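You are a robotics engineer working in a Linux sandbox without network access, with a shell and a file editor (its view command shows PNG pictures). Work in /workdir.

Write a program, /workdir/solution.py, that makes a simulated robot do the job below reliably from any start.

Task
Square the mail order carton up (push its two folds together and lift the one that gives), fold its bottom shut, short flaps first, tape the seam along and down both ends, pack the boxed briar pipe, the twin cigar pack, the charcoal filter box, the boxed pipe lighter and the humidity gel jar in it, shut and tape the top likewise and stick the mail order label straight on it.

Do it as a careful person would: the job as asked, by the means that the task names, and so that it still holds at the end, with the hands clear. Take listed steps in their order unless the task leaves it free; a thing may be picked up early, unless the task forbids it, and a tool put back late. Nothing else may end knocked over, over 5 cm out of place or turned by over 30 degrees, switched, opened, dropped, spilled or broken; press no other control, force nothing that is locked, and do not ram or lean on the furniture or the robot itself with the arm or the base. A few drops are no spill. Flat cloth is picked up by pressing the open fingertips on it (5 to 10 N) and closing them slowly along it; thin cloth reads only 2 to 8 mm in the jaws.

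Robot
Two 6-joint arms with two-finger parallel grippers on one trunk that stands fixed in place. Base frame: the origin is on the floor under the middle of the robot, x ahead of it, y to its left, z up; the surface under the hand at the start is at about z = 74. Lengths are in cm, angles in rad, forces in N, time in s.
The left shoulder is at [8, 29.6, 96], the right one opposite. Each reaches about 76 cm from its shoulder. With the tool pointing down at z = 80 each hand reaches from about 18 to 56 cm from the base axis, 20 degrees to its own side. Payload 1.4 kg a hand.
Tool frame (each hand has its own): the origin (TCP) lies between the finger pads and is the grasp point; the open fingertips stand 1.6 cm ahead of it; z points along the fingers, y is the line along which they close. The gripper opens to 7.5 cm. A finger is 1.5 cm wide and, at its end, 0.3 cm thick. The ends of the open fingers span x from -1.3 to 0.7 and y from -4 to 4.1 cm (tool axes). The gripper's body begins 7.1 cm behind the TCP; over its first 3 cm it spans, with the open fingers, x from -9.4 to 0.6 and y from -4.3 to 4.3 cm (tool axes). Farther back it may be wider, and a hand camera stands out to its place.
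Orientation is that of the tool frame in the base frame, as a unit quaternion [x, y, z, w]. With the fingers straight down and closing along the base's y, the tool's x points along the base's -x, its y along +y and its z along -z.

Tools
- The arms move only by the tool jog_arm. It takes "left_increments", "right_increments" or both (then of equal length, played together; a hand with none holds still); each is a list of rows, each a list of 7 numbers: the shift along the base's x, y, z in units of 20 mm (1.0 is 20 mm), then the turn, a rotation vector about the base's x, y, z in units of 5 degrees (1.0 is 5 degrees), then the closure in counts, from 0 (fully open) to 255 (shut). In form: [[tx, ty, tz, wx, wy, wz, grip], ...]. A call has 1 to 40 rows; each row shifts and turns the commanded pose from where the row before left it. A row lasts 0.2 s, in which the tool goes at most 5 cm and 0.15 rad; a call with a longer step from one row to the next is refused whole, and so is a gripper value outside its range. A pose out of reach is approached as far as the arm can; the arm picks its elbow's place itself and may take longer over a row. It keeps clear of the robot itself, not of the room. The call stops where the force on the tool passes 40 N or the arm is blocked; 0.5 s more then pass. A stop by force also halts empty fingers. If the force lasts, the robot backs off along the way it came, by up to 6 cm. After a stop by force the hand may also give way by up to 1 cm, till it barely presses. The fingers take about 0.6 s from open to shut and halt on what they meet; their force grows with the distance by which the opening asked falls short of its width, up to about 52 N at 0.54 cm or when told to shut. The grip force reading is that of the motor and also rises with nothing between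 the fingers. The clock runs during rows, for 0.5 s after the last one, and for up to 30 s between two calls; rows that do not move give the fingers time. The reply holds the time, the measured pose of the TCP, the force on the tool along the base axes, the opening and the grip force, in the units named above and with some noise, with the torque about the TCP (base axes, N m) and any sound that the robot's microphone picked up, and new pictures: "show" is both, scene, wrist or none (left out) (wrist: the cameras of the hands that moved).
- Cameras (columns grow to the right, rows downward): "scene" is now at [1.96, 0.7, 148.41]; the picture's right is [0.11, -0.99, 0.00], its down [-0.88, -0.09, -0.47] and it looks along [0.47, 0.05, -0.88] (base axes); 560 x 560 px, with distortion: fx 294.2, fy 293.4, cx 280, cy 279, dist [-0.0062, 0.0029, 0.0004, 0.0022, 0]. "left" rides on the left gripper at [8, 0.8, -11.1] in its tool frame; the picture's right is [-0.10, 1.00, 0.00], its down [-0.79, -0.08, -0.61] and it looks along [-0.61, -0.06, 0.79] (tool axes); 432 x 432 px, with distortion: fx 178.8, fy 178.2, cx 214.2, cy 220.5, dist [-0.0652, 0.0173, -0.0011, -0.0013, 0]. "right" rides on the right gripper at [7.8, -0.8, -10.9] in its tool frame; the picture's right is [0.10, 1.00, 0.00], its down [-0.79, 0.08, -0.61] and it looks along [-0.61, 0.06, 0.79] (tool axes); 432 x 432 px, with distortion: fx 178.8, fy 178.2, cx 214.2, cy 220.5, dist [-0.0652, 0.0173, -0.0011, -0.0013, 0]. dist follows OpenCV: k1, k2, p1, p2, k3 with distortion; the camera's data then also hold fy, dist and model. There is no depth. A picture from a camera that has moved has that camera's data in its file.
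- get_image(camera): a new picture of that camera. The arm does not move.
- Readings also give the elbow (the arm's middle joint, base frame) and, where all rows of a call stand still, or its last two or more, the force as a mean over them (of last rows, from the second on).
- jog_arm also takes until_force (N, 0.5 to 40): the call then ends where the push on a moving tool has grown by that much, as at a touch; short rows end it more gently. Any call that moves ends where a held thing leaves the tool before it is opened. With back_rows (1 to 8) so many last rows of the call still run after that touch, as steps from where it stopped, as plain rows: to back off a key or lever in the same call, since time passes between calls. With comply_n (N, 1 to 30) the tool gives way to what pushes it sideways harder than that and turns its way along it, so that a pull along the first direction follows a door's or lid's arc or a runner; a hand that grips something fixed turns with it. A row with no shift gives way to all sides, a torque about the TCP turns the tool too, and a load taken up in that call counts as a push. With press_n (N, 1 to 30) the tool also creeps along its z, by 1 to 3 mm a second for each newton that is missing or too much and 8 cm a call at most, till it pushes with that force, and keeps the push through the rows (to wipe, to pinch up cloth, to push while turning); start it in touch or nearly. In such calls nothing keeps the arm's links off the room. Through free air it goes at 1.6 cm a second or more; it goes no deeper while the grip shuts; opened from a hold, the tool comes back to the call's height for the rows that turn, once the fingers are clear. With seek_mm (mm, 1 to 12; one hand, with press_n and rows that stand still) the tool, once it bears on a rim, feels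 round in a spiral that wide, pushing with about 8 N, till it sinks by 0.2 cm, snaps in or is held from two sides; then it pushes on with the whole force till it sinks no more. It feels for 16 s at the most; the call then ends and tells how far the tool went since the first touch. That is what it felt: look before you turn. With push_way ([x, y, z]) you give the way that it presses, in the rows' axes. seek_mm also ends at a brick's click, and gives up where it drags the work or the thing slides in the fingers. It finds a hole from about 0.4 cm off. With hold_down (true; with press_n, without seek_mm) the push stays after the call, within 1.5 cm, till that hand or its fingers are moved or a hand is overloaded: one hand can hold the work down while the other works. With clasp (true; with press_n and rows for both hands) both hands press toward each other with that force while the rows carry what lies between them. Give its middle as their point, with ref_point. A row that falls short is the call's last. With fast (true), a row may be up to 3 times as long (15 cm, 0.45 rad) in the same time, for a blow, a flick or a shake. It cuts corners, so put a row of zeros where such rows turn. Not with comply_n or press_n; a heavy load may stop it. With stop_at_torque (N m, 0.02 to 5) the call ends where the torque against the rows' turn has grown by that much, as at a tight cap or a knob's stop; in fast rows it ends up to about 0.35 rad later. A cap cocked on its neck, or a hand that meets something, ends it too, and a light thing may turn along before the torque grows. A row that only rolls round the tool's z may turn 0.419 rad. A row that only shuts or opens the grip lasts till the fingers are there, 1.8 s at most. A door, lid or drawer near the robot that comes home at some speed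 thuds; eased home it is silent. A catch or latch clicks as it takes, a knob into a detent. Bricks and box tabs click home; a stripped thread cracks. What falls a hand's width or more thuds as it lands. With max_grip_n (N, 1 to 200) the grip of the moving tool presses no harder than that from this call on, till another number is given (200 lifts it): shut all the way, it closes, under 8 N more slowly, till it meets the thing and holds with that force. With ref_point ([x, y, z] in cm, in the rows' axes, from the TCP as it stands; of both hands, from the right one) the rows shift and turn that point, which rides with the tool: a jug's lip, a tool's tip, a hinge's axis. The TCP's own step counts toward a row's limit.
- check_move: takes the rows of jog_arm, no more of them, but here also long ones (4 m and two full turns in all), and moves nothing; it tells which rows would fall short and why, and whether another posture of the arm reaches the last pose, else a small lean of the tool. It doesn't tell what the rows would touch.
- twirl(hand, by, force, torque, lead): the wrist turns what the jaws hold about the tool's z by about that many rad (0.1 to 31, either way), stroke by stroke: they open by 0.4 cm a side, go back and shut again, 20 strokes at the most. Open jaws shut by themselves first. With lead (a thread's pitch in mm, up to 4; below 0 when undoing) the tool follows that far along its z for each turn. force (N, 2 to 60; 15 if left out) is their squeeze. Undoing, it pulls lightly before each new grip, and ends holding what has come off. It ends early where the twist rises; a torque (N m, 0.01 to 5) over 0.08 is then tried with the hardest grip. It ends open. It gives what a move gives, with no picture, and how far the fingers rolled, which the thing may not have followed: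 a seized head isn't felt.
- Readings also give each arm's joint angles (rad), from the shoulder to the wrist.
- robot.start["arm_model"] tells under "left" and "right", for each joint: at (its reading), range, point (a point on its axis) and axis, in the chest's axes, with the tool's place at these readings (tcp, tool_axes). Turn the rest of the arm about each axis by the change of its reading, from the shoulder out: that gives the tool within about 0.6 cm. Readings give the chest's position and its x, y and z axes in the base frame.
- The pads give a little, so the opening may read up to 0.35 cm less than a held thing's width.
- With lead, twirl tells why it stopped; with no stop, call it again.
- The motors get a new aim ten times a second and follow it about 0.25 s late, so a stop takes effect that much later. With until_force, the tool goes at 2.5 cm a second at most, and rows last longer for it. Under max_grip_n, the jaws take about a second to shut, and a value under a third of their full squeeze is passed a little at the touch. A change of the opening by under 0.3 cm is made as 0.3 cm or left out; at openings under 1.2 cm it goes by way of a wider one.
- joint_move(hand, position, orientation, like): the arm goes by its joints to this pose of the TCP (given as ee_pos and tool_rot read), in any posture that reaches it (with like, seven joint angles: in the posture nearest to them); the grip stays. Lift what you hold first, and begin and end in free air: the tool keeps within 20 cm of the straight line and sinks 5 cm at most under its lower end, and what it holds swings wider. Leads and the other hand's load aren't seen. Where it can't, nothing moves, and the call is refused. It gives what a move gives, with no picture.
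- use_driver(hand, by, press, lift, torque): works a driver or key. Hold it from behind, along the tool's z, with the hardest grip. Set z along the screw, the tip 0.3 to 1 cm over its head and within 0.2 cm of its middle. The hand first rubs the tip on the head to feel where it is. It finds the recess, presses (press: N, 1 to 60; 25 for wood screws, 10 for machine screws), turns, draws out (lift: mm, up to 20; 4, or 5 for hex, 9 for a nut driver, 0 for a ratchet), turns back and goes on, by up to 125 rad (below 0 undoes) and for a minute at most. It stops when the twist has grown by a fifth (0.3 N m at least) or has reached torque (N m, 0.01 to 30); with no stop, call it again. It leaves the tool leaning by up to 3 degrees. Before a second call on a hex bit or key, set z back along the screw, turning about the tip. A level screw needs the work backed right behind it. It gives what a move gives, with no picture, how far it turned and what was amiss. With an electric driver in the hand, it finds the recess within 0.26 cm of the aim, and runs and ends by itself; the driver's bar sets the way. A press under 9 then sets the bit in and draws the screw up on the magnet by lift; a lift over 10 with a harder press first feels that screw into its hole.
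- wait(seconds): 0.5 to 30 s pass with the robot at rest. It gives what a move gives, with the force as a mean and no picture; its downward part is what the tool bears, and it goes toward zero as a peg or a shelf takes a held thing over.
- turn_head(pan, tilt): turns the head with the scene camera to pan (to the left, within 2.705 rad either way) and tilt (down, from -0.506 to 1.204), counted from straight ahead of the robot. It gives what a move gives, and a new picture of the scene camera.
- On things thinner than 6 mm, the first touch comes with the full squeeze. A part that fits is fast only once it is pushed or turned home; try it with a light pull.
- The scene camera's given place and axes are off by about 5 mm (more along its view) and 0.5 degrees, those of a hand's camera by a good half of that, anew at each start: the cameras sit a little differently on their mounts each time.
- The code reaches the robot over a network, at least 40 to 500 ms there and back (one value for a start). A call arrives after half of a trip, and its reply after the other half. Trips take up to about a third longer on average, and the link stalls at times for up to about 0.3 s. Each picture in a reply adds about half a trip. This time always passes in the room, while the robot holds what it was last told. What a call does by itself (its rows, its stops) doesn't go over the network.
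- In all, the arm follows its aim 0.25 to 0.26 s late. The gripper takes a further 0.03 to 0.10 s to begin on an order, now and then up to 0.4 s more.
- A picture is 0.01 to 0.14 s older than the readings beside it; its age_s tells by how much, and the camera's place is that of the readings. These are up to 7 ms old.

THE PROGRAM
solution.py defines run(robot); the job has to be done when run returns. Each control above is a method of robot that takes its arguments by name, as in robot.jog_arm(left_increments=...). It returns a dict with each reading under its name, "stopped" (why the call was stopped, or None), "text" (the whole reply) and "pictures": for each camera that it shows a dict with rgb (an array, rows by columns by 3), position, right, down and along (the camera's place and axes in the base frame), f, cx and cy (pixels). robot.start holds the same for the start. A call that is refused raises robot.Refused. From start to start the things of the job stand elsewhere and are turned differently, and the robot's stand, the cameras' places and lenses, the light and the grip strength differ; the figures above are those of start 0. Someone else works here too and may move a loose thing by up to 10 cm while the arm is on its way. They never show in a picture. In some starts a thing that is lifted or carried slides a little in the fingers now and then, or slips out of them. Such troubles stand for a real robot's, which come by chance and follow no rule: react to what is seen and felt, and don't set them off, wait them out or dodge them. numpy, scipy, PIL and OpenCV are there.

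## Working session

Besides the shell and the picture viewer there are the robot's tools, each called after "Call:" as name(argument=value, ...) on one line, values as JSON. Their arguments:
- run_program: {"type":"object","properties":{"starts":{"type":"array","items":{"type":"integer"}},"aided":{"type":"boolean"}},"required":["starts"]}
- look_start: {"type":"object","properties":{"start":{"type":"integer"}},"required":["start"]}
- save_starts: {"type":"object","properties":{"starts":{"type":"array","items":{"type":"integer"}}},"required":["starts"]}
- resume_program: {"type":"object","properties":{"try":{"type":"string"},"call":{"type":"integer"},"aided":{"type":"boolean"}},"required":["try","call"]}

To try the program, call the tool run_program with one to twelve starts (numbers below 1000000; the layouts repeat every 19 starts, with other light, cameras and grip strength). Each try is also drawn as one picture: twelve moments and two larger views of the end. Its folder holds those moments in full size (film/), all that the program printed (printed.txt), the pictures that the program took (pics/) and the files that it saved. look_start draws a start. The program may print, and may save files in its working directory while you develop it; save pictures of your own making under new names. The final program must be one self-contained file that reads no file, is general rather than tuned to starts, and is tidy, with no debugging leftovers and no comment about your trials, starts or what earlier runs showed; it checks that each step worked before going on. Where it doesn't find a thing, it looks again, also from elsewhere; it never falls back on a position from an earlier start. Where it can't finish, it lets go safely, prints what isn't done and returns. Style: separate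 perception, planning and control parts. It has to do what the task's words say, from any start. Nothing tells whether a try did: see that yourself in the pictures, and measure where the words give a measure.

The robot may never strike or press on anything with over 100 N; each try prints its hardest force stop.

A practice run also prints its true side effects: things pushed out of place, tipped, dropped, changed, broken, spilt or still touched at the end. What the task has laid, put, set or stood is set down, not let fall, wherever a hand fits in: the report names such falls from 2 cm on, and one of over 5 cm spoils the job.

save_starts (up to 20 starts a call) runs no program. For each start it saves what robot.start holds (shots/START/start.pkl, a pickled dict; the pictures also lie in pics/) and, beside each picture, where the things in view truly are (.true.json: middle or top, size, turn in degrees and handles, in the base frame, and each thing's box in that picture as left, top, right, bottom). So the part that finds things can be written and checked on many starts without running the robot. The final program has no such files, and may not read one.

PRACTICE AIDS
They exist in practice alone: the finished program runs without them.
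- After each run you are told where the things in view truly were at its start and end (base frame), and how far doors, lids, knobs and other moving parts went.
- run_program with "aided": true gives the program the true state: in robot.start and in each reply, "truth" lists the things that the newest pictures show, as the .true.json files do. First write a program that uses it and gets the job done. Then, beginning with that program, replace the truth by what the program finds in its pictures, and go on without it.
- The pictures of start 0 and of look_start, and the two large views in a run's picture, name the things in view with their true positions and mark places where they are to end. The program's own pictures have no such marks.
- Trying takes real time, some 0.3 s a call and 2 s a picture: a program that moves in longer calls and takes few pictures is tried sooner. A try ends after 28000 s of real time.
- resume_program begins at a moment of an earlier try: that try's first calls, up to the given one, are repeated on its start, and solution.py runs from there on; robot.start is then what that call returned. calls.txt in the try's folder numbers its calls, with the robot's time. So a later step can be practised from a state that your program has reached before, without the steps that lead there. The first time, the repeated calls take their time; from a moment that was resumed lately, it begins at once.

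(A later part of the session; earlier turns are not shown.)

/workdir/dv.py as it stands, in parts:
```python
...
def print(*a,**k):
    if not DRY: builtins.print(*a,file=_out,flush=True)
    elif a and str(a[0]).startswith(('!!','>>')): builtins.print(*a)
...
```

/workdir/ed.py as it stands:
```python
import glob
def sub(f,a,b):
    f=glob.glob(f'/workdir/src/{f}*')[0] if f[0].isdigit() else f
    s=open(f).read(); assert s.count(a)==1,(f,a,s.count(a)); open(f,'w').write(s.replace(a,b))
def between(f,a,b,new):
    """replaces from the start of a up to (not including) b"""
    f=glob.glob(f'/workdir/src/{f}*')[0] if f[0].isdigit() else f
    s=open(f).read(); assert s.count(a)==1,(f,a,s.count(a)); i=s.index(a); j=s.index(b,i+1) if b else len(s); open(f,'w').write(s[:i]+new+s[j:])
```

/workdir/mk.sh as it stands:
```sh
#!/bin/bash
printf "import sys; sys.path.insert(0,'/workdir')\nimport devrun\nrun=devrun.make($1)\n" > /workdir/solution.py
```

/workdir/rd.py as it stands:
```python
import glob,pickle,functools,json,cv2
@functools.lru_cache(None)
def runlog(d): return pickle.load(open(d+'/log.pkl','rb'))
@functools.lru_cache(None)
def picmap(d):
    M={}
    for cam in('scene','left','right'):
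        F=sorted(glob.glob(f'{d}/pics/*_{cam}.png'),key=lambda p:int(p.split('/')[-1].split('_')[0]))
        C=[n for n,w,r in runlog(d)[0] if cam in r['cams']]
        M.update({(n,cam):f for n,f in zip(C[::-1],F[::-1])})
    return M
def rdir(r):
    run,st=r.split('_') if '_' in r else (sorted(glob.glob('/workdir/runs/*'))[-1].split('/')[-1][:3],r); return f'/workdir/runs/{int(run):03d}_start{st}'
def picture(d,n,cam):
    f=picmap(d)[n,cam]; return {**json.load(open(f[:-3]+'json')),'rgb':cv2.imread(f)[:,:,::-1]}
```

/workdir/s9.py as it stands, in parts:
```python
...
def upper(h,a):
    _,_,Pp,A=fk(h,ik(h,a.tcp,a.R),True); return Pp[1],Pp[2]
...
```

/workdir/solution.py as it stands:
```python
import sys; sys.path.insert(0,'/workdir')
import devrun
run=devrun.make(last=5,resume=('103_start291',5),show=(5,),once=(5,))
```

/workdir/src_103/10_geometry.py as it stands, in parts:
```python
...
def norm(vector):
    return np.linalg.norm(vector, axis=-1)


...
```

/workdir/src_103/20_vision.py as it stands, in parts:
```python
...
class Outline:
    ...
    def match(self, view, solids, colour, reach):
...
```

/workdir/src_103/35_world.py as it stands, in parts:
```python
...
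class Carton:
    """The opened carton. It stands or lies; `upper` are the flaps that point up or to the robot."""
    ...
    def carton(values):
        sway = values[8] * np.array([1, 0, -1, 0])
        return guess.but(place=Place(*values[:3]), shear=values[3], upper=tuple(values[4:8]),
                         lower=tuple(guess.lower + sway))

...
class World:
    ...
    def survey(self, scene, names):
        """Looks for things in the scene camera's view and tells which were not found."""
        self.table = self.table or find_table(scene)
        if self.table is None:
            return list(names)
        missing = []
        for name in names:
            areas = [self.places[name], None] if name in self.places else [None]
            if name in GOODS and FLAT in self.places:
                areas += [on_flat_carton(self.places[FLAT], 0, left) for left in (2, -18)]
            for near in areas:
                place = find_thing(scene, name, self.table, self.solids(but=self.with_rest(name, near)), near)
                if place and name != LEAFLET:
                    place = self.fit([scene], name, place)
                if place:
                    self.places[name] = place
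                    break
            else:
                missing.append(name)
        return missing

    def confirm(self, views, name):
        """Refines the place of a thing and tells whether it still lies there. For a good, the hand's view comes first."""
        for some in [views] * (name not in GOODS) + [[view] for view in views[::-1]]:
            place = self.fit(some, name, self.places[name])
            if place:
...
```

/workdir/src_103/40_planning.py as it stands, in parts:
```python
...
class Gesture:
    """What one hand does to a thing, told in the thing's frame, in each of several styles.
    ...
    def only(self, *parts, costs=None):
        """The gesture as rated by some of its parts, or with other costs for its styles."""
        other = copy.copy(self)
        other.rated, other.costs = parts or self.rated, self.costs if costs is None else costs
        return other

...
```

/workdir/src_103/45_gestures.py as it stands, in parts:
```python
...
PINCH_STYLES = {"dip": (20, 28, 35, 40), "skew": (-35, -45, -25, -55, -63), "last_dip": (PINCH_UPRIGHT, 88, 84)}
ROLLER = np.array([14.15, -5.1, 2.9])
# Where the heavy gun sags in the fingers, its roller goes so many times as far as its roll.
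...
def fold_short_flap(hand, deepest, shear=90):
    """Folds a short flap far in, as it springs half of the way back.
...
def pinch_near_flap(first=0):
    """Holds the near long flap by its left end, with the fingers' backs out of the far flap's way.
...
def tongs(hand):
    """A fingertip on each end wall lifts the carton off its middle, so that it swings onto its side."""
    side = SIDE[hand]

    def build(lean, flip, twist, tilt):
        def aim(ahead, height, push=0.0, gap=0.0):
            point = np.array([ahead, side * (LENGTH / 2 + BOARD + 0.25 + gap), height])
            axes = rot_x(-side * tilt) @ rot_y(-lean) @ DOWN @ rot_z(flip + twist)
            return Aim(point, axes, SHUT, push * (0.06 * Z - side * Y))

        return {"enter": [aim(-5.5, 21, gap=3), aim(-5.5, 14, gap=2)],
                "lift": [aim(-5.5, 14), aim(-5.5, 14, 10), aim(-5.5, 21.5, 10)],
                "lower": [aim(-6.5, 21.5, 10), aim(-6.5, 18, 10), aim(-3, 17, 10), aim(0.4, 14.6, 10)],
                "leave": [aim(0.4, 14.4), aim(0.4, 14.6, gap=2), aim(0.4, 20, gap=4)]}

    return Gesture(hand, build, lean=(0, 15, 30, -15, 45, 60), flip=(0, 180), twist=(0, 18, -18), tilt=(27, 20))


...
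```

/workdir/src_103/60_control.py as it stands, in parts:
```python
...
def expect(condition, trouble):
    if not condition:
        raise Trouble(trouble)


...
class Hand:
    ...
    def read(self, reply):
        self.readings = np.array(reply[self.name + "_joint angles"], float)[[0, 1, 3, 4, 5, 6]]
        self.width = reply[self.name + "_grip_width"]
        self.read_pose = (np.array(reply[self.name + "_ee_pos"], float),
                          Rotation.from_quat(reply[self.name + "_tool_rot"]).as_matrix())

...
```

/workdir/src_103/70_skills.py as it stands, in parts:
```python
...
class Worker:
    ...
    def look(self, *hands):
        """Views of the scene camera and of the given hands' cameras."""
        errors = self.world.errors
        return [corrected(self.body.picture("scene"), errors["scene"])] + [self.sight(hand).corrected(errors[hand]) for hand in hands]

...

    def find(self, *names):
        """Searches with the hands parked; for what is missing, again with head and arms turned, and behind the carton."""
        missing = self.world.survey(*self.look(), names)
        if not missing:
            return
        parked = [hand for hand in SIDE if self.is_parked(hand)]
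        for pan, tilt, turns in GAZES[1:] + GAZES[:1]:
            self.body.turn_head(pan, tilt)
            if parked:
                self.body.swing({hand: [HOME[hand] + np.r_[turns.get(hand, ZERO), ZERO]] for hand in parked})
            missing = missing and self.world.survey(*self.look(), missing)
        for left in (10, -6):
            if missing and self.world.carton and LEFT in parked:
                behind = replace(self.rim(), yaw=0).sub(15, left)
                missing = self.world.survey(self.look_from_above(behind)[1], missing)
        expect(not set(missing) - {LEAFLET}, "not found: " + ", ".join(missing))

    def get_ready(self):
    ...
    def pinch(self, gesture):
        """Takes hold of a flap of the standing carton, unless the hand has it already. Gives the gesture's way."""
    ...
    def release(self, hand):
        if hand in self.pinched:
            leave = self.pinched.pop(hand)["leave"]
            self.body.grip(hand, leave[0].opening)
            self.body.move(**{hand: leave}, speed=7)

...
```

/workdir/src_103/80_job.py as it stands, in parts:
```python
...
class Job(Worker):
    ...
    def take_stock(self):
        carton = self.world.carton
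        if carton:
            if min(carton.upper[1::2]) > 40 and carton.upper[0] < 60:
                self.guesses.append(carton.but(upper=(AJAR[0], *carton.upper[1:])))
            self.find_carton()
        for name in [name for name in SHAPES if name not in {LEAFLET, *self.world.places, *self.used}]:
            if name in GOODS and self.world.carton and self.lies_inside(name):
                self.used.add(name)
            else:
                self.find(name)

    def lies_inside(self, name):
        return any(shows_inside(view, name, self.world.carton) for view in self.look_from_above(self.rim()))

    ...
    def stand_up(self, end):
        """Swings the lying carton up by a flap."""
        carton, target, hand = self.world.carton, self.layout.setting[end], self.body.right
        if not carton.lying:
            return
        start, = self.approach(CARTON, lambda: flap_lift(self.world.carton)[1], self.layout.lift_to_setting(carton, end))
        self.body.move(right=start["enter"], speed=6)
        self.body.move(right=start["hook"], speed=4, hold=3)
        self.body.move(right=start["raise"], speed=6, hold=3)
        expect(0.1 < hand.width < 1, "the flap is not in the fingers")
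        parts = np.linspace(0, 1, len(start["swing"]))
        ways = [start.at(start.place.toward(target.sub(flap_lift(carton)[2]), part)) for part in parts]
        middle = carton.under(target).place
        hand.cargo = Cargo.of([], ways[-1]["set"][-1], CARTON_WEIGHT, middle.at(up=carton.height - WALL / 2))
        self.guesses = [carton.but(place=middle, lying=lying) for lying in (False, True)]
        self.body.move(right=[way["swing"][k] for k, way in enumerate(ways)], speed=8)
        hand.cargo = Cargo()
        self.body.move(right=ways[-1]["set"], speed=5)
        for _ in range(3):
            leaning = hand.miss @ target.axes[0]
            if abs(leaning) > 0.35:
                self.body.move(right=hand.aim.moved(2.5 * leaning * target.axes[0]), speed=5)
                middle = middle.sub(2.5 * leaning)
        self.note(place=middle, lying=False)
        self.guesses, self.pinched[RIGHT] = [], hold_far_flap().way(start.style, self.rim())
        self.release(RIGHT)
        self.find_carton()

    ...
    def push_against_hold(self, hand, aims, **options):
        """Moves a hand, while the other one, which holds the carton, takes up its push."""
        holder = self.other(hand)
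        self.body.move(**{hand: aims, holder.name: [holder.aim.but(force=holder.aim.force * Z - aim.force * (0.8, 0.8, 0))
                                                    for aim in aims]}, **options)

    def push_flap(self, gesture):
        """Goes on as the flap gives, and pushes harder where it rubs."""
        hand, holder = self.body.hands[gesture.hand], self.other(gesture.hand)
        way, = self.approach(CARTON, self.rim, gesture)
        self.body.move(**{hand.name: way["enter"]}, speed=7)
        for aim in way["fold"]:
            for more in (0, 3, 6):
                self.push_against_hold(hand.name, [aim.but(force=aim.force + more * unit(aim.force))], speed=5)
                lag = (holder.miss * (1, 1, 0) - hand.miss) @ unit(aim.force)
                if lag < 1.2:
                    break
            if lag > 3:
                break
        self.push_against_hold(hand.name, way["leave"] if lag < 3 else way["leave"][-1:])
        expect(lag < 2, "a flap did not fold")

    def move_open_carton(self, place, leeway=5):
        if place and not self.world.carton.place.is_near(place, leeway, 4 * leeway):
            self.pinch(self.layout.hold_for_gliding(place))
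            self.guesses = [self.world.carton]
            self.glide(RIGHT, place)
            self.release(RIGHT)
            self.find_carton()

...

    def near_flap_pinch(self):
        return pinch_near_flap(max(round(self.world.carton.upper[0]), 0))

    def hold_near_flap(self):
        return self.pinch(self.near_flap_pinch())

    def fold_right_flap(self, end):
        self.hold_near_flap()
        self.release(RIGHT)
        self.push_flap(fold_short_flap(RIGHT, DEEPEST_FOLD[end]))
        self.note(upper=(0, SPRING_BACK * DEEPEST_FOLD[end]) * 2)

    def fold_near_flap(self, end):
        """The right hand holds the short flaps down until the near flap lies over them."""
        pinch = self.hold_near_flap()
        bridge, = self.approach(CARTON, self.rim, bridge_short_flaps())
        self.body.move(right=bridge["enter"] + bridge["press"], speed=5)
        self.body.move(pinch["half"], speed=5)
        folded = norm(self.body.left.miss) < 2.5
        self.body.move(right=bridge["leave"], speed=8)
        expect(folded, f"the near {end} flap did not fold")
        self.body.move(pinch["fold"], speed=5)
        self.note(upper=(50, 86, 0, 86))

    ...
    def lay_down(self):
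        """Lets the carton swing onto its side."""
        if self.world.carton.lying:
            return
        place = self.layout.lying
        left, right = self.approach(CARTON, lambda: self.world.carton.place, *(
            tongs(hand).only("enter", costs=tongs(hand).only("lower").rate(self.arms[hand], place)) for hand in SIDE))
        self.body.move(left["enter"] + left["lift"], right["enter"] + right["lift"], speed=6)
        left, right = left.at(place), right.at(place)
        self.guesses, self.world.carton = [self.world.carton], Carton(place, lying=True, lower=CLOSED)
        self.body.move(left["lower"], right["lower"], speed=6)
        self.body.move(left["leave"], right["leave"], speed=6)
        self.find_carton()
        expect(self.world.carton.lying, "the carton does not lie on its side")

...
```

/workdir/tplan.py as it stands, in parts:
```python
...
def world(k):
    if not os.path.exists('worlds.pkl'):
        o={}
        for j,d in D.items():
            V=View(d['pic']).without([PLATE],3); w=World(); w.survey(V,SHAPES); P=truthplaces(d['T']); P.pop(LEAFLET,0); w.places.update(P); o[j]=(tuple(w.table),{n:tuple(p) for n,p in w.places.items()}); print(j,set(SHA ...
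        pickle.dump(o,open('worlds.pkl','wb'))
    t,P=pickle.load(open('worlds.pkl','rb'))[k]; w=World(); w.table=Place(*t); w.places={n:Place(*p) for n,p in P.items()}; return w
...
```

```bash
cd /workdir && cat src/50_layout.py | sed -n 1,175p; ./lg.sh 291 291 312 103; cat devrun.py
```

```text
# ======================================================================================
# Planning: the layout of the work
# ======================================================================================

BOTTOM, TOP = "bottom", "top"
CLOSED, AJAR = (90, 90, 90, 90), (37, 86, 44, 86)
OPENED_SHEAR = 48
# The carton slides into its taping place as its long flaps are pressed shut.
PRESSING_OFFSET = {BOTTOM: (2.2, -2.0, 6), TOP: (0.5, -0.8, 2)}
# The empty carton, which stands on its flaps, gives way sideways as the tape gun nears the seam's end.
SEAM_DRIFT = {BOTTOM: -0.7, TOP: -0.2}
DEEPEST_FOLD, SPRING_BACK = {BOTTOM: 140, TOP: 110}, 0.53
ORIGIN = Place(0, 0, 0, 0)
BLOCK = corners((-WIDTH / 2, WIDTH / 2), (-LENGTH / 2, LENGTH / 2), (0, WALL + FLAP))
# All that lies beside the open carton is barred to a hand that reaches in.
BESIDE_BLOCK = [BLOCK + side * step for side in (1, -1) for step in (WIDTH * X, LENGTH * Y)]
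LYING_BLOCK = corners((-WALL / 2 - FLAP, WALL / 2), (-LENGTH / 2, LENGTH / 2), (0, WIDTH))


def standing(place, end):
    """The square carton that stands with the given end up and open."""
    return Carton(place, lower=CLOSED if end == TOP else (0, 0, 0, 0))


@functools.lru_cache(maxsize=None)
def slot_grasp(name):
    """The left hand's grasps, each at the cost of fitting the hand into the carton at the good's slot."""
    gesture, balls, rooms = grasp(LEFT, name), hand_balls(SIDE[LEFT], SHAPES[name].size[1] + 1), []
    for style in range(len(gesture.ways)):
        aims = gesture.way(style, ORIGIN.sub(*SLOTS[name]))["set"]
        rooms.append((gaps(np.array([aim.tcp + balls[:, :3] @ aim.axes.T for aim in aims]), BESIDE_BLOCK) - balls[:, 3]).min())
    return gesture.only(costs=gesture.costs + shortfall(np.array(rooms) + 0.3, 1.0))


def packing_grasp(name, arm, carton):
    """The grasps with which a good can be set into its slot, and for each how the good is turned there."""
    gesture, slot = grasp(LEFT, name), carton.place.sub(*SLOTS[name])
    turns = np.unique([style["yaw"] for style in gesture.styles])
    walls = carton.solids + carton.place.put(BESIDE_BLOCK)
    costs = np.array([gesture.only("set").rate(arm, slot.sub(yaw=yaw), TRUNK, walls) for yaw in turns])
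    return gesture.only("enter", costs=costs.min(0) * (1 + 4 * (costs.min(0) > costs.min() + 1))), turns[costs.argmin(0)]


def flap_lift(carton):
    """The gesture that stands the lying carton up, its frame, and that frame's offset from the new place."""
    back, height = carton.height - WALL / 2, WIDTH * sind(carton.shear) + 1.5 * BOARD
    return lift_flap(back, height), carton.place.sub(left=-WIDTH * cosd(carton.shear)), WIDTH / 2 + 0.2 - back - height


def beside_tape_gun(gesture, arms, rim):
    """A gesture of the left hand, at the cost of staying clear of the gun's run. Arms that push need more room."""
    run, pressing = run_tape(), gesture is press_long_flaps()
    early = [("press", 1.0, ("enter", "first wall", "first half"))]
    late = [("enter", 2.5, ("second half",)), ("press", 4.5, ("second edge", "second wall", "cut", "leave"))]
    for part, margin, meanwhile in early if pressing else late:
        centres, radii = run.only(*meanwhile).swept(arms[RIGHT], rim, 0)
        gesture = gesture.only("enter", costs=gesture.only(part).rate(arms[LEFT], rim, other=(centres, radii + margin * (radii > 0))))
    return gesture


def near(place):
    return lambda spot: norm(spot.at() - place.at()) / 60 + abs(spot.yaw - place.yaw) / 200


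class Layout:
    """Where the carton is opened, set up, folded, taped and laid down, and the room that this takes."""

    def __init__(self, world, arms):
        self.world, self.arms = world, arms
        self.setting, self.folding, self.taping, self.berths, self.busy = {}, {}, {}, {}, []
        for end in (BOTTOM, TOP):
            rim = (0, 0, 0, standing(ORIGIN, end).height)
            gestures = [hold_far_flap().only("rest"), pinch_near_flap(), fold_short_flap(RIGHT, DEEPEST_FOLD[end]),
                        bridge_short_flaps(), draw_far_flap()]
            self.folding[end] = self.reserve([BLOCK], range(0, 31, 5), [(gesture, rim) for gesture in gestures])
            demands = [(hold_far_flap(), rim), (fold_short_flap(LEFT, DEEPEST_FOLD[end]), rim)]
            demands += [(slot_grasp(name).only("set"), slot) for name, slot in SLOTS.items() if end == TOP]
            self.setting[end] = self.reserve([BLOCK], range(-30, 31, 5), demands, bias=near(self.folding[end]))
            before = (*PRESSING_OFFSET[end], rim[3])
            demands = [(pinch_near_flap().only("rest", "leave"), before), (press_long_flaps(), before),
                       *((run_tape(), np.add(rim, (0, 0, turned, 0))) for turned in (0, 5 if end == BOTTOM else 2))]
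            demands += {BOTTOM: [(tongs(hand).only("enter"), ()) for hand in SIDE],
                        TOP: [(carry_label().only("lay", "rub"), np.add(rim, LABEL_SPOT))]}[end]
            blocks = [BLOCK, *ORIGIN.sub(*PRESSING_OFFSET[end]).put([BLOCK])]
            self.taping[end] = self.reserve(blocks, range(40, 59 if end == BOTTOM else 62, 3), demands, functools.partial(self.steadying, end), bias=self.crossing)
        lift = self.lift_to_setting(Carton(ORIGIN, lying=True, lower=CLOSED), TOP)
        demands = [(tongs(hand).only("lower", costs=tongs(hand).only("enter").rate(arms[hand], self.taping[BOTTOM])), ())
                   for hand in SIDE] + [(lift, ())]
        self.lying = self.reserve([LYING_BLOCK], range(-10, 41, 10), demands, bias=near(self.taping[BOTTOM].toward(self.setting[TOP], 0.5)))
        self.opening = self.reserve_for_opening(world.places[FLAT])
        for name in (CIGARS, PIPE):
            self.berths[name] = self.reserve_berth(name)

    @property
    def packing_block(self):
        return self.setting[TOP].put([BLOCK])

    def crossing(self, spot):
        """The cost of a seam that points at the left arm, so that the tape gun ends its run there."""
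        return 1.2 * shortfall(spot.local(self.arms[LEFT].shoulder)[0] + 4, 20)

    def steadying(self, end, spot):
        return beside_tape_gun(steady_carton(), self.arms, standing(spot.sub(yaw=-3), end).rim).costs.min()

    def room_for_goods(self, spots):
        return TABLE_SIZE[1] / 2 - self.world.table.local(np.array([spot.at() for spot in spots]))[:, 1]

    def reserve(self, blocks, yaws, demands, extra=None, support=None, bias=None):
        spots, obstacles = spots_around(np.arange(34, 52, 2), np.arange(-24, 13, 2), yaws), self.world.obstacles(but=(FLAT, *GOODS))
        costs = footing(self.world, spots, blocks, obstacles, support=support)
        for name in GOODS:
            costs += [0.15 * (gaps(self.world.places[name].at(), spot.put(blocks)) < 6) for spot in spots]
        costs += 0.5 * shortfall(self.room_for_goods(spots), 48)
        if bias:
            costs += [bias(spot) for spot in spots]
        place, _ = choose_place(spots, costs, demands, self.arms, obstacles, extra)
        self.keep_clear(place.put(blocks), [(gesture, place.sub(*offset)) for gesture, offset in demands])
        return place

    def lift_to_setting(self, carton, end):
        """The lift of the lying carton, at the cost of setting it down in its place."""
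        rim, obstacles = standing(self.setting[end], end).rim, self.world.obstacles(but=(FLAT, *GOODS))
        return flap_lift(carton)[0].only(costs=hold_far_flap().rate(self.arms[RIGHT], rim, obstacles))

    def reserve_for_opening(self, flat):
        lying = Carton(ORIGIN, lying=True, shear=OPENED_SHEAR)
        lift, (_, start, ahead) = self.lift_to_setting(lying, BOTTOM), flap_lift(lying)
        demands = [(push_fold(hand).only("enter", "brace", "crack", "open", "leave"), ()) for hand in SIDE] + [(lift, tuple(start))]
        sheet, back = SHAPES[FLAT].bounds, lying.height - WALL / 2
        obstacles, near_by = self.world.obstacles(but=(FLAT, *GOODS)), self.world.bounds(but=(FLAT, *GOODS))

        def on_the_way(spot):
            stations = [flat.toward(spot, part) for part in np.linspace(0, 1, 7)]
            costs = [np.max([drag(hand, True).rate(self.arms[hand], station, obstacles) for station in stations[::3]], 0) for hand in SIDE]
            return np.min(costs, 1).sum() + 2 * shortfall(min(gaps(*station.put([filled(sheet, 1.5)]), near_by).min() for station in stations[1:]), 1.0)

        place = self.reserve(sheet, range(-30, 21, 5), demands, on_the_way, corners((-6, back), (-12, 12), (0,)), bias=near(flat))
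        edge = corners((back - 6, back), (-LENGTH / 2, LENGTH), (3, 5))
        sweep = [place.sub(*start).toward(self.setting[BOTTOM].sub(ahead), part).put([edge])[0] for part in np.linspace(0.2, 1, 5)]
        self.keep_clear(sweep + flat.toward(place, 0.5).put(sheet) + self.setting[BOTTOM].sub(left=5).put([BLOCK]))
        return place

    def keep_clear(self, boxes, gestures=()):
        points = filled(boxes, 2.5)
        self.busy.append(np.c_[points, np.full(len(points), 1.0)])
        for gesture, place in gestures:
            arm = self.arms[gesture.hand]
            style = gesture.rate(arm, place, self.world.obstacles(but=(FLAT, *GOODS))).argmin()
            self.busy.append(np.c_[gesture.swept(arm, place, style)])

    def staging_spots(self, name):
        spots = spots_around(np.arange(20, 68, 2.5), np.arange(4, 62, 2.5), (0,) if name == JAR else range(-90, 90, 30))
        return [spot for spot in spots if self.world.room_on_table(spot.at()) > 3]

    def reserve_berth(self, name):
        """Keeps room for a long box, from where it can be packed."""
        spots, obstacles = [self.world.places[name]] + self.staging_spots(name), self.world.obstacles(but=(FLAT, *GOODS))
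        costs = 3 * self.hindrance(name, spots) + footing(self.world, spots, SHAPES[name].bounds, obstacles)
        costs[1:] += 0.3 + self.room_for_goods(spots[1:]) / 100
        return choose_place(spots, costs, [(self.grasp_for_packing(name), ())], self.arms, obstacles + self.packing_block)[0]

    def hindrance(self, name, spots):
        """How much a good is in the way of the work, or of another good's berth, on each spot."""
        berths = [filled(spot.put(SHAPES[other].bounds), 2.5) for other, spot in self.berths.items() if other != name]
        balls = np.vstack(self.busy + [np.pad(points, ((0, 0), (0, 1))) for points in berths])
        balls = balls[balls[:, 2] - balls[:, 3] < TABLE_Z + 7]
        return np.array([shortfall((gaps(balls[:, :3], spot.put(SHAPES[name].bounds)) - balls[:, 3]).min(), 3.0) for spot in spots])

    def grasp_for_packing(self, name):
        return packing_grasp(name, self.arms[LEFT], standing(self.setting[TOP], TOP))[0]

    def is_aside(self, name):
        return self.hindrance(name, [self.world.places[name]])[0] < 0.4

    def is_handy(self, name):
## 291
291 ===== 5 turn the carton over
291 plan lay_down380 l 0.0 0 0 18 27
292 plan lay_down380 r 0.2 60 0 -18 20
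294 SEE 1 (44.0,-11.6,64.9) s89 [89 90 89 90] e(-0.1,0.1,0.1)0.2
295 lay_down382 L(0.5,0.4,-0.4) R(-0.6,0.2,-0.3) 
296 lay_down385 L(0.5,0.3,-0.1) R(-1.1,0.7,-0.1) 
297 lay_down386 L(-0.0,0.0,-0.2) R(-0.1,0.1,-0.3) 
300 SEE 1 (59.5,3.1,27.2) s89L [ 0 1 -2 -2] e(8.5,4.1,-0.4)14.3
300 plan stand_up151 r 0.1 35 -35 92
302 SEE 1 (59.5,3.1,27.1) s89L [ 1 1 -2 -2] e(4.6,2.0,1.0)14.3
303 stand_up152 R(-0.2,-0.1,-0.0) 
304 stand_up153 R(0.0,0.0,0.6)w1.74 
305 stand_up154 R(-0.1,-0.2,0.3)w0.00 
305 PRINT Trouble: the flap is not in the fingers.
306 attempt36/let_go236 L(-0.1,0.2,0.1) 
307 attempt36/back_off247 R(0.0,0.1,-0.4) 
309 SEE 1 (65.2,6.9,38.2) s88L [ 0 3 -3 -1] e(7.5,5.4,-0.4)14.1
309 plan stand_up151 r 1.0 28 -25 88
311 SEE 1 (65.3,7.0,38.5) s87L [-2 3 -3 -2] e(4.3,2.6,1.0)14.2
312 stand_up152 R(-0.1,-0.2,-0.0) 
"""dev wrapper: logs calls, checkpoints stages"""
import lib,traceback,time,os
from lib import *
SH={'left wall':'W','right wall':'W','left bottom flap':'lb','right bottom flap':'rb','front bottom flap':'nb','back bottom flap':'fb','left top flap':'lt','right top flap':'rt','back top flap':'nt','front top flap':'ft'}
Hand.adrift=False
TN={**NAMES,GUN:'red tape gun',FEEDER:'label'}
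v=lambda a:'('+','.join('%.1f'%x for x in a)+')'
def where():
    S=traceback.extract_stack(); a=[f for f in S if '80_job' in f.filename and f.name!='push_against_hold'][-1:]+[f for f in S if '70_sk' in f.filename][-1:]
    return '/'.join(f'{f.name[:10]}{f.lineno}' for f in a)
class Proxy:
    def __init__(s,robot,show): s.r=robot; s.start=robot.start; s.Refused=robot.Refused; s.n=0; s.out=open('out.txt','w',buffering=1); s.T=tru(robot.start); s.ang={}; s.show=show; s.log=[]; s.stage=0
    def say(s,*a): print(s.n,*a,file=s.out)
    def __getattr__(s,name):
        def call(**k):
            w=where()
            if name=='jog_arm' and s.stage in s.show and not any(x in w for x in('/go','get_r')): k['show']='scene'
            rep=getattr(s.r,name)(**k); s.n+=1; T=tru(rep); s.T=T; s.log.append((s.n,w,{**{a:b for a,b in rep.items() if a not in('pictures','text')},'cams':list(rep.get('pictures') or ())}))
            rep.pop('truth',0); return rep
        return call
    def angles(s):
        o=''
        for n,k in SH.items():
            if n in s.T and abs(s.T[n]['now']-s.ang.get(k,0))>2.5: s.ang[k]=s.T[n]['now']; o+=f' {k}{s.ang[k]:.0f}'
        return o
def carton_err(c,T):
    M=np.array([b.mean(0) for b in c.solids[::3]]); E=[M[norm(M-t['centre']).argmin()]-t['centre'] for n,t in T.items() if n.endswith('wall') or n=='carton']
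    return v(np.mean(E,0))+'%.1f'%norm(np.array(E)).max() if E else '?'
def peer(job,P):
    for h,sd in SIDE.items():
        def build(az,el,roll):
            eye=rot_z(sd*az)@rot_x(sd*el)@(0,sd*20,0); cam=frame(np.array([-.61,-.06*sd,.79]),np.array([-.1*sd,1,0]))
            return {'enter':[Aim(eye+(0,sd*12.5,-4),frame(-eye,np.cross(-eye,Z))@rot_z(roll)@cam.T,WIDE,ref=np.array([8,.8*sd,-11.]))]}
        g=Gesture(h,build,az=(0,20,-20,40,55),el=(35,48,58),roll=range(0,360,20)); c=g.rate(job.arms[h],job.rim(),job.world.obstacles(carton=True))
        if c.min()<1.5:
            with contextlib.suppress(Trouble): job.travel(h,g.way(c.argmin(),job.rim())['enter'][0]); job.sight(h); P.say('PEER',h); job.park(h)
def make(last=99,show=(),resume=None,hook=None,once=(),at=None):
    def run(robot):
        P=Proxy(robot,show); states=[]; take=Body.take
        def take2(b,rep,mv):
            was={h:(H.aim,H.wanted.copy(),H.readings,H.width) for h,H in b.hands.items()}
            try: return take(b,rep,mv)
            finally:
                o=''
                for h,H in b.hands.items():
                    a,_,q,wd=was[h]
                    if np.abs(q-H.readings).max()>.01 or abs(wd-H.width)>.1: o+=f' {h[0].upper()}{v(H.pose().point-a.point)}'+(f'w{H.width:.2f}' if abs(wd-H.width)>.1 else '')
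                w=where(); ang=P.angles(); hd=(rep.get('heard') or '').replace('rip, ','r')+''.join(re.findall(r'out of reach.*?\((.*?)\)',rep['text']))
                if '/go' not in w and 'get_r' not in w or ang or hd or rep['stopped']: P.say(w+o+ang,hd,rep['stopped'] or '')
        Body.take=take2
        def state(): return pickle.dumps({**{k:x for k,x in job.__dict__.items() if k not in('body','layout')},'hands':job.body.hands})
        fc=World.follow_carton
        def fc2(w,views,*a,**k):
            states.append((P.n,'carton',len(views),a,state())); e=carton_err(w.carton,P.T); r=fc(w,views,*a,**k); c=w.carton
            P.say('  SEE',int(r),v(c.place),'s%.0f'%c.shear+'L'*c.lying,np.int32(c.upper),'err',e,'>',carton_err(c,P.T)); return r
        World.follow_carton=fc2
        def err(w,n):
            if TN.get(n) not in P.T or n not in w.places: return 0,''
            t=P.T[TN[n]]; p=w.places[n]; e=[p.x-t['centre'][0],p.y-t['centre'][1],0 if n==JAR else wrap(p.yaw-t['yaw'],90)]; return max(abs(e[0]),abs(e[1]),abs(e[2])/7),n[:3]+v(e)
        cf=World.confirm
        def cf2(w,views,n):
            states.append((P.n,'confirm',len(views),(n,),state())); r=cf(w,views,n); P.say('  CONFIRM',n,int(r),v(w.places[n]),err(w,n)[1]); return r
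        World.confirm=cf2
        sv=World.survey
        def sv2(w,sc,names):
            states.append((P.n,'survey',1,(list(names),),state())); r=sv(w,sc,names); bad=[e for m,e in(err(w,n) for n in names) if m>.5]
            if r or bad and w.errors['scene'].any(): P.say('  SURVEY missing',r,*bad)
            return r
        World.survey=sv2
        ch=Worker.choose
        def ch2(j,g,p,*a):
            c=j.rate(g,p,*a); P.say('  plan',where().split('/')[0],g.hand[0],'%.1f'%c.min(),*g.styles[c.argmin()].values()); return ch(j,g,p,*a)
        Worker.choose=ch2
        sr=Job.see_roll
        def sr2(j): x=sr(j); P.say('  ROLL %.2f'%x); return x
        Job.see_roll=sr2
        lib.print=lambda *a:P.say('PRINT',*a)
        first=0
        if resume:
            first=resume[1]; n,d,hands=pickle.load(open(glob.glob(f'/workdir/runs/{resume[0]}/ck{first}_*.pkl')[0],'rb')); P.n=n
            if at:
                D=pickle.loads([s for s in pickle.load(open(f'/workdir/runs/{resume[0]}/log.pkl','rb'))[1] if s[0]==at][0][-1]); hands=D.pop('hands'); d.update(D); P.n=at; d['layout'].world=d['world']
            job=Job.__new__(Job); job.__dict__.update(d); b=job.body=Body.__new__(Body); b.robot,b.hands,b.left,b.right,b.heard=P,hands,hands[LEFT],hands[RIGHT],''
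        else: job=Job(P)
        try:
            if hook: hook(job,P)
            for k,(name,step) in list(enumerate(job.steps().items()))[first:last+2]:
                pickle.dump((P.n,{a:b for a,b in job.__dict__.items() if a!='body'},job.body.hands),open(f'ck{k}_{P.n}.pkl','wb'))
                if k>last: break
                P.stage=k; P.say('=====',k,name); [job.attempt(f) if k not in once else f() for f in step]
                if k==1: L=job.layout; P.say('layout',*(v(p) for p in(L.opening,L.setting[BOTTOM],L.folding[BOTTOM],L.taping[BOTTOM],L.lying,L.setting[TOP],L.folding[TOP],L.taping[TOP])))
            P.say('END ok')
            if last>=14: peer(job,P)
        except Trouble as e: P.say('END TROUBLE',e); P.get_image(camera='scene'); P.say(P.angles())
        except Exception: P.say('END ERROR',traceback.format_exc()[-900:])
        pickle.dump((P.log,states),open('log.pkl','wb'))
    return run
```

```bash
cd /workdir && sed -n 175,270p src/50_layout.py; grep -h "plan lay_down" runs/10[0-3]_start*/out.txt runs/09[5-9]_start*/out.txt | awk '{print $4,$6,$7,$8,$9}' | sort | uniq -c | sort -k2,2 -k1,1nr; ./lg.sh 293 131 185 103
```

```text
    def is_handy(self, name):
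        """Whether a good can be packed from where it lies."""
        gesture, obstacles = self.grasp_for_packing(name), self.world.obstacles(but=(FLAT, name)) + self.packing_block
        return gesture.rate(self.arms[LEFT], self.world.places[name], obstacles).min() < gesture.costs.min() + 0.7

    def plan_shift(self, name, gesture, spots, costs, next_gesture, slack=DOABLE, reserved=()):
        """A spot to which the gesture can carry a thing, and at which the next gesture is done well."""
        arm, obstacles = self.arms[gesture.hand], self.world.obstacles(but=(name,), carton=True)
        taken = gesture.only(costs=gesture.rate(arm, self.world.places[name], obstacles))
        if taken.costs.min() > DOABLE:
            return None
        obstacles = self.world.obstacles(but=(name, FLAT)) if spots[0].z > TABLE_Z else [*obstacles, *reserved]
        costs = costs + footing(self.world, spots, SHAPES[name].bounds, obstacles, room=3.2)
        spot, cost = choose_place(spots, costs, [(taken, ()), (next_gesture, ())], self.arms, obstacles)
        if cost > taken.costs.min() + next_gesture.costs.min() + slack:
            return None
        return gesture.only(costs=gesture.rate(arm, spot, obstacles)), spot

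    def plan_staging(self, name):
        """Puts a good aside, if the carton is still flat, and best where it is handy for packing."""
        place, take, early = self.world.places[name], grasp(LEFT, name, level=False).only("enter"), FLAT in self.world.places
        spots = self.staging_spots(name)
        costs = 3 * early * self.hindrance(name, spots) + [norm(spot.at() - place.at()) / 300 for spot in spots]
        wishes = [(self.grasp_for_packing(name), 0.9 if early else DOABLE, self.packing_block)]
        if early and not self.is_aside(name):
            slack = 3 * self.hindrance(name, [place])[0]
            wishes += [(take, min(slack, 1.5), self.packing_block), (take, slack)]
        return next(filter(None, (self.plan_shift(name, take, spots, costs, *wish) for wish in wishes)), None)

    def plan_handover(self, name):
        """The right hand lays a good on the flat carton, within the left one's reach."""
        if FLAT not in self.world.places:
            return None
        spots = spots_around(range(-4, 9, 3), range(-10, 9, 3), (0,) if name == JAR else range(-90, 90, 30))
        spots = [on_flat_carton(self.world.places[FLAT], *spot) for spot in spots]
        return self.plan_shift(name, grasp(RIGHT, name, level=False).only("enter"), spots, 0, grasp(LEFT, name).only("enter"))

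    def is_in_reach(self, name):
        obstacles = self.world.obstacles(but=(name,), carton=True)
        return grasp(LEFT, name, level=False).only("enter").rate(self.arms[LEFT], self.world.places[name], obstacles).min() < DOABLE

    def plan_rake(self, name):
        """The gesture that draws a good nearer, and its frame."""
        place, plans = self.world.places[name], []
        for hand, turned in itertools.product(SIDE, range(-45, 46, 15)):
            toward = replace(place, yaw=heading(place.at() - self.arms[hand].shoulder) + turned)
            length, width, height = SHAPES[name].size
            askew = 0 if name == JAR else toward.yaw - place.yaw
            gesture = rake(hand, 0.5 / max(abs(cosd(askew)) / length, abs(sind(askew)) / width), height)
            cost = gesture.rate(self.arms[hand], toward, self.world.obstacles(but=(name,), carton=True)).min()
            drawn = [Place(*(toward.at(-way)[:2]), place.yaw) for way in (2, 4)]
            cost += 0.1 * footing(self.world, drawn, SHAPES[name].bounds, self.world.obstacles(but=(name,)), room=1).sum()
            plans.append((cost + 0.5 * abs(cosd(askew)) + 0.3 * (hand == RIGHT), gesture, toward))
        return min(plans, key=lambda plan: plan[0])[1:]

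    def better_place(self, yaws, gestures, offset, movers):
        """A place that suits gestures at an offset from the rim so much better that it pays to move the carton; or None."""
        carton, obstacles = self.world.carton, self.world.obstacles()
        rim = np.array([0, 0, 0, carton.height])
        spots = spots_around(np.arange(34, 52, 2), np.arange(-30, 13, 2), yaws)
        costs = footing(self.world, spots, [BLOCK], obstacles) + [near(carton.place)(spot) for spot in spots]
        demands = [(gesture, rim + offset) for gesture in gestures]
        demands += [(mover.only(costs=mover.rate(self.arms[mover.hand], carton.rim)), rim) for mover in movers]
        spot, cost = choose_place(spots, costs, demands, self.arms, obstacles)
        staying = sum(gesture.rate(self.arms[gesture.hand], carton.rim.sub(*offset), obstacles).min() for gesture in gestures)
        return spot if cost + 0.4 < staying else None

    def hold_for_gliding(self, place, upright=False):
        """A hold on the far flap by which the carton can be drawn to a place."""
        hold, rim = hold_far_flap(), replace(place, z=self.world.carton.rim.z)
        costs = hold.only("rest").rate(self.arms[RIGHT], rim, self.world.obstacles())
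        return hold.only("enter", costs=costs + [3 * upright * (style["last_dip"] < 86) for style in hold.styles])

    def plan_squaring(self, end):
        """The first short flap gets past the held flap only if that stands upright. Each hold shears the walls a little more."""
        shear = self.world.carton.shear
        gestures = (self.hold_for_gliding(self.folding[end], upright=True),
                    fold_short_flap(LEFT, DEEPEST_FOLD[end], 90 if shear > 80 else shear - 8))
        return self.better_place(range(-20, 31, 5), gestures, (0, 0, 0, 0), [hold_far_flap().only("rest")])

    def plan_labelling(self, peeling):
        """`peeling` are the costs of the ways to hold the label."""
        return self.better_place(range(30, 106, 5), [lay_label(peeling)], LABEL_SPOT, [drag(hand, False) for hand in SIDE])

    def plan_gun_turn(self):
        """Turns the gun so that the hand can take it as it has to for taping."""
        gun = self.world.places[GUN]
        spots = spots_around(gun.x + np.arange(-12, 7, 2), gun.y + np.arange(-10, 9, 2), gun.yaw + np.arange(0, 91, 6))
        away = np.array([norm(spot.at() - gun.at()) / 60 + (spot.yaw - gun.yaw) / 300 for spot in spots])
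        return self.plan_shift(GUN, take_gun(False), spots, away + self.hindrance(GUN, spots), take_gun(True))


     21 l 0 0 18 27
     12 l 0 0 0 27
      2 l 0 180 0 27
     20 r 60 0 0 27
      8 r 45 0 0 20
      6 r 45 0 0 27
      1 r 60 0 -18 20
## 293
131 SEE 1 (45.7,7.4,-10.3) s45L [ 0 0 -1 0] e(-0.2,-0.0,-0.1)0.3
131 ===== 3 fold the bottom shut
131 plan stand_up151 r 0.3 40 -35 88
133 SEE 1 (45.7,7.4,-10.3) s45L [ 0 0 -2 0] e(-0.2,-0.1,-0.1)0.3
134 stand_up152 R(-0.2,0.0,-0.2) 
135 stand_up153 R(-0.2,-0.0,-0.1)w1.96 fb-4 
136 stand_up154 R(-0.2,0.3,-0.4)w0.25 
137 stand_up161 R(-0.1,-0.0,0.1) W64 
138 stand_up163 R(-0.3,-0.3,0.4) fb2 
139 stand_up171/release220 R(-0.4,-0.2,0.4)w3.96 fb-3 
140 stand_up171/release221 R(0.1,-0.0,-0.1) 
142 SEE 1 (38.3,-7.8,0.1) s63 [-2 6 -4 0] e(-0.3,-0.0,0.1)0.3
142 plan fold_left_216 r 0.0 20 -45 92
144 SEE 1 (38.3,-7.8,0.2) s63 [-5 9 -4 -1] e(-0.3,-0.1,0.1)0.4
145 fold_left_216/pinch212 R(0.1,-0.0,0.0) 
146 fold_left_216/pinch213 R(0.1,-0.0,0.1)w0.25 
146 plan push_flap191 l 0.0 8 0
148 SEE 1 (37.8,-7.7,-0.4) s63 [-6 9 -3 0] e(-0.3,-0.0,0.1)0.3
149 push_flap192 L(0.4,-0.1,0.0) lt-1 
150 push_flap195 L(0.5,-0.5,0.5) R(-0.1,0.5,0.1) W83 lb9 
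151 push_flap195 L(0.4,0.1,0.2) W86 lb21 
152 push_flap195 L(0.4,0.9,0.7) lb27 
153 push_flap195 L(0.8,0.2,0.2)w0.00 lb53 
154 push_flap195 L(1.7,0.2,0.3) lb80 
155 push_flap195 L(2.1,0.1,1.2) R(-0.4,-0.1,0.0) lb105 
156 push_flap195 L(0.5,-0.9,1.3) R(-0.2,-0.1,0.0) lb129 
157 push_flap195 L(0.0,0.0,0.6) lb136 
158 push_flap201 L(0.1,-0.1,0.1) lb92 
159 glide179 R(-0.4,0.4,0.4) lb83 fb5 
160 SEE 1 (39.0,-14.1,4.1) s88 [ 2 -6 1 74] e(-0.4,0.5,-0.4)0.9
160 plan hold_near_227 l 0.0 -82
162 SEE 1 (39.2,-14.5,4.4) s87 [ 1 -3 1 74] e(-0.3,0.2,-0.4)0.7
163 hold_near_227/pinch212 L(0.1,-0.0,-0.1) 
164 hold_near_227/pinch213 L(0.2,-0.1,-0.0)w0.25 nb4 
165 fold_right231/release220 R(-0.2,0.3,0.4)w3.96 fb0 
166 fold_right231/release221 R(0.1,0.2,-0.1) 
166 plan push_flap191 r 0.1 8 -30
168 SEE 1 (39.2,-14.7,4.3) s87 [ 0 -1 -1 74] e(-0.2,0.1,-0.3)0.6
169 push_flap192 R(-0.0,0.1,0.0) 
170 push_flap195 R(-0.2,0.8,0.3) lb74 
171 push_flap195 R(0.6,-0.8,0.4) W93 
172 push_flap195 L(0.9,0.1,-0.0) R(1.9,-2.3,1.3) fb-3 
173 push_flap195 
174 push_flap195 
175 push_flap195 L(1.4,0.4,-0.2) R(3.3,-3.5,2.9) 
176 push_flap195 
177 push_flap195 
178 push_flap201 L(0.7,0.3,0.2) R(1.3,-3.3,-1.1) fb-7 
178 PRINT Trouble: a flap did not fold.
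179 attempt36/let_go236 L(0.2,0.0,-0.1) R(0.2,-0.3,-0.1) rb3 fb-2 
180 attempt36/back_off247 R(0.1,0.1,-0.0) W88 
181 attempt36/release220 L(0.2,-0.1,-0.1)w3.06 nb1 
182 attempt36/release221 L(0.1,-0.0,0.2) 
185 SEE 1 (43.4,-12.2,-11.0) s87 [ 1 1 -2 73] e(-0.2,0.0,0.1)0.3
185 plan hold_near_227 l 2.3 -82
```

```bash
cd /workdir && cat > e.py <<'EOF'
from ed import *
between('70','    def find(self, *names):','        parked = [hand','''    def search(self, *names):
        """Looks with the hands parked; for what is missing, again with head and arms turned, and behind the carton.

        Tells which things were not found.
        """
        missing = self.world.survey(*self.look(), names)
        if not missing:
            return []
''')
sub('70','''        expect(not set(missing) - {LEAFLET}, "not found: " + ", ".join(missing))
''','''        return missing

    def find(self, *names):
        missing = self.search(*names)
        expect(not set(missing) - {LEAFLET}, "not found: " + ", ".join(missing))
''')
sub('80','''            if name in GOODS and self.world.carton and self.lies_inside(name):
                self.used.add(name)
            else:
                self.find(name)
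''','''            if self.search(name):
                expect(name in GOODS and self.world.carton and self.lies_inside(name), f"not found: {name}")
                self.used.add(name)
''')
sub('80','''        self.push_against_hold(hand.name, way["leave"] if lag < 3 else way["leave"][-1:])
        expect(lag < 2, "a flap did not fold")
''','''        folded = lag < 2 and norm(hand.miss) < 3.5
        self.push_against_hold(hand.name, way["leave"] if lag < 3 else way["leave"][-1:])
        expect(folded, "a flap did not fold")
''')
between('80','    def near_flap_pinch(self):','        self.release(RIGHT)\n        self.push_flap(fold_short_flap(RIGHT','''    def near_flap_pinch(self):
        """Until it is folded, the flap is held bent a little outward, where the right short flap clears it."""
        bend = round(self.world.carton.upper[0])
        return pinch_near_flap(bend if bend > 8 else -5)

    def hold_near_flap(self, place=None):
        """A carton that has been let go is first brought back to the place."""
        if not self.pinched:
            self.move_open_carton(place, leeway=3)
        return self.pinch(self.near_flap_pinch())

    def fold_right_flap(self, end):
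        self.hold_near_flap(self.layout.folding[end])
''')
sub('80','''        pinch = self.hold_near_flap()
''','''        pinch = self.hold_near_flap(self.layout.folding[end])
''')
sub('80','''        self.guesses, self.world.carton = [self.world.carton], Carton(place, lying=True, lower=CLOSED)
''','''        self.guesses = [self.world.carton, self.world.carton.but(place=place.sub(TONGS_OFFSET))]
        self.world.carton = Carton(place, lying=True, lower=CLOSED)
''')
sub('45','''        return {"enter": [aim(-5.5, 21, gap=3), aim(-5.5, 14, gap=2)],
                "lift": [aim(-5.5, 14), aim(-5.5, 14, 10), aim(-5.5, 21.5, 10)],
''','''        return {"enter": [aim(-TONGS_OFFSET, 21, gap=3), aim(-TONGS_OFFSET, 14, gap=2)],
                "lift": [aim(-TONGS_OFFSET, height, push) for height, push in ((14, 0), (14, 10), (21.5, 10))],
''')
sub('45','''    return Gesture(hand, build, lean=(0, 15, 30, -15, 45, 60), flip=(0, 180), twist=(0, 18, -18), tilt=(27, 20))
''','''    gesture = Gesture(hand, build, lean=(0, 15, 30, -15, 45, 60), flip=(0, 180), twist=(0, 18, -18) if hand == LEFT else (0,), tilt=(27, 20))
    return gesture.only(costs=gesture.costs + [abs(style["twist"]) / 150 for style in gesture.styles])
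''')
sub('45','''ROLLER = np.array''','''TONGS_OFFSET = 5.5
ROLLER = np.array''')
EOF
python3 e.py; cat rp.py
cat > tpf.py <<'EOF'
import re,glob,sys,numpy as np
R=[]
for run in sys.argv[1:]:
  for f in sorted(glob.glob(f'runs/{run}_start*/out.txt')):
    L=open(f).read().split('\n'); hand=None; seq=[]
    for i,l in enumerate(L):
        m=re.search(r'plan push_flap\d+ (\w) \S+ (.*)',l)
        if m: hand=m[1].upper(); seq=[]; sty=m[2]; continue
        if hand and re.match(r'\d+ push_flap',l):
            m=re.search(hand+r'\((.*?)\)',l); seq.append(np.linalg.norm(eval(m[1])) if m else seq[-1])
        elif hand and len(seq)>2:
            R.append((seq[-2],f,hand,sty,'Trouble' in l)); hand=None
R.sort(reverse=True)
print(len(R)); [print('%.1f'%r[0],*r[1:]) for r in R[:12]]
EOF
python3 tpf.py 095 096 097 098 099 100 101 102 103
```

```text
"""replay of perception states"""
import lib,sys
from lib import *
from rd import *
def states(r): return runlog(rdir(r))[1]
def replay(r,call):
    d=rdir(r); n,kind,nv,a,st=[s for s in runlog(d)[1] if s[0]==call][0]; D=pickle.loads(st); H=D.pop('hands')
    for h,x in H.items(): x.arm.shift=x.arm.shoulder-Arm(h).shoulder
    job=Job.__new__(Job); job.__dict__.update(D); b=job.body=Body.__new__(Body); b.hands,b.left,b.right=H,H[LEFT],H[RIGHT]
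    L={k:x for k,w,x in runlog(d)[0]}; cams=[(k,L[k]['cams'][0]) for k in range(n-nv+1,n+1)]
    class R:
        def get_image(s,camera): return {'pictures':{camera:picture(d,[k for k,c in cams if c==camera][0],camera)}}
    b.robot=R(); return job,job.look(*[c for k,c in cams[1:]]),a,tru(L[cams[0][0]])
217
7.4 runs/102_start276/out.txt L 8 0 True
6.7 runs/101_start262/out.txt L 8 0 True
6.3 runs/102_start276/out.txt L 8 0 True
5.7 runs/103_start293/out.txt R 8 -15 False
5.6 runs/103_start293/out.txt R 8 -30 True
5.3 runs/102_start264/out.txt L 8 0 True
5.2 runs/102_start264/out.txt L 8 0 True
5.1 runs/102_start264/out.txt L 8 0 True
4.9 runs/102_start276/out.txt L 8 0 True
4.8 runs/102_start276/out.txt L 8 0 True
4.7 runs/102_start276/out.txt L 8 0 True
4.6 runs/102_start264/out.txt L 8 0 True
```

```bash
cd /workdir && ./mk.sh "last=5,resume=('103_start291',5),show=(5,)"; ls runs/103_start291/ck5* runs/103_start293/ck3* runs/103_start284/ck7*
```

```text
runs/103_start284/ck7_256.pkl
runs/103_start291/ck5_291.pkl
runs/103_start293/ck3_131.pkl
```

Call:
resume_program(try="103_start291", call=291, aided=true)

```text
start 291: the program ran to its end; ended at 796 s after 20 calls; force stops 0; side effects: none; picture: runs/105_start291/film.png
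truly, at the start (base frame, cm): mail order carton middle [47.5, -6.1, 74.2], turned -66.0 degrees; boxed briar pipe middle [71.6, 19.8, 75.9], turned 85.0 degrees; mail order carton inside top [43.4, -7.9, 82.8], turned -66.0 degrees; twin cigar pack middle [68.7, -0.6, 75.3], turned 82.0 degrees; charcoal filter box middle [52.1, 18.3, 75.7], turned -137.0 degrees; boxed pipe lighter middle [41.7, 35.7, 75.4], turned 104.0 degrees; humidity gel jar middle [51.3, 30.2, 75.9], turned -9.0 degrees; mail order label middle [66.1, -38.1, 81.5], turned -120.0 degrees; mail order carton left bottom flap middle [37.6, -6.0, 74.9], turned to 0.0 degrees (shut 90.0, open 0.0); mail order carton front bottom flap middle [38.9, -9.8, 74.2], turned to 0.0 degrees (shut 90.0, open 0.0); mail order carton back bottom flap middle [45.7, -25.4, 75.2], turned to 0.0 degrees (shut 90.0, open 0.0); mail order carton left wall middle [45.9, -2.4, 74.9], turned to 2.0 degrees (shut 90.0, open 0.0); mail order carton back wall middle [54.3, -21.6, 75.2], turned to 178.0 degrees (shut 90.0, open 0.0); mail order carton left top flap middle [54.1, 1.2, 74.9], turned to 0.0 degrees (shut 90.0, open 0.0); mail order carton front top flap middle [56.1, -2.3, 74.2], turned to 0.0 degrees (shut 90.0, open 0.0); mail order carton back top flap middle [62.9, -17.9, 75.2], turned to 0.0 degrees (shut 90.0, open 0.0)
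truly, at the end (base frame, cm): mail order carton middle [47.9, -0.3, 79.2], turned -90.0 degrees; boxed briar pipe middle [63.4, 19.7, 75.9], turned 145.0 degrees; twin cigar pack middle [54.4, 48.7, 75.3], turned -177.0 degrees; charcoal filter box middle [57.0, 38.6, 75.7], turned 180.0 degrees; boxed pipe lighter middle [47.4, 38.8, 75.4], turned 90.0 degrees; humidity gel jar middle [51.3, 30.2, 75.9], turned -9.0 degrees; mail order label middle [66.1, -38.1, 81.5], turned -120.0 degrees; mail order carton left top flap middle [39.3, 12.4, 88.4], turned to -1.1 degrees (shut 90.0, open 0.0); mail order carton left wall middle [39.2, 12.3, 79.4], turned to 89.1 degrees (shut 90.0, open 0.0); mail order carton back top flap middle [30.8, -0.6, 88.9], turned to 1.0 degrees (shut 90.0, open 0.0)
truly, parts that move: mail order carton left bottom flap turns from 90 (shut) to 0 (open) degrees: 0 at the start, 0 to 90 on the way, 90 at the end; mail order carton front bottom flap turns from 90 (shut) to 0 (open) degrees: 0 at the start, 0 to 90.2 on the way, 90.2 at the end; mail order carton back bottom flap turns from 90 (shut) to 0 (open) degrees: 0 at the start, 0 to 89.2 on the way, 89.2 at the end; mail order carton left wall turns from 90 (shut) to 0 (open) degrees: 2 at the start, 2 to 89.2 on the way, 89.1 at the end; mail order carton back wall turns from 90 (shut) to 0 (open) degrees: 178 at the start, 90.8 to 178 on the way, 90.9 at the end; mail order carton left top flap turns from 90 (shut) to 0 (open) degrees: 0 at the start, -1.2 to 0 on the way, -1.1 at the end; mail order carton front top flap turns from 90 (shut) to 0 (open) degrees: 0 at the start, -2.6 to 5.7 on the way, -1.4 at the end; mail order carton back top flap turns from 90 (shut) to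 0 (open) degrees: 0 at the start, 0 to 1.2 on the way, 1 at the end
```

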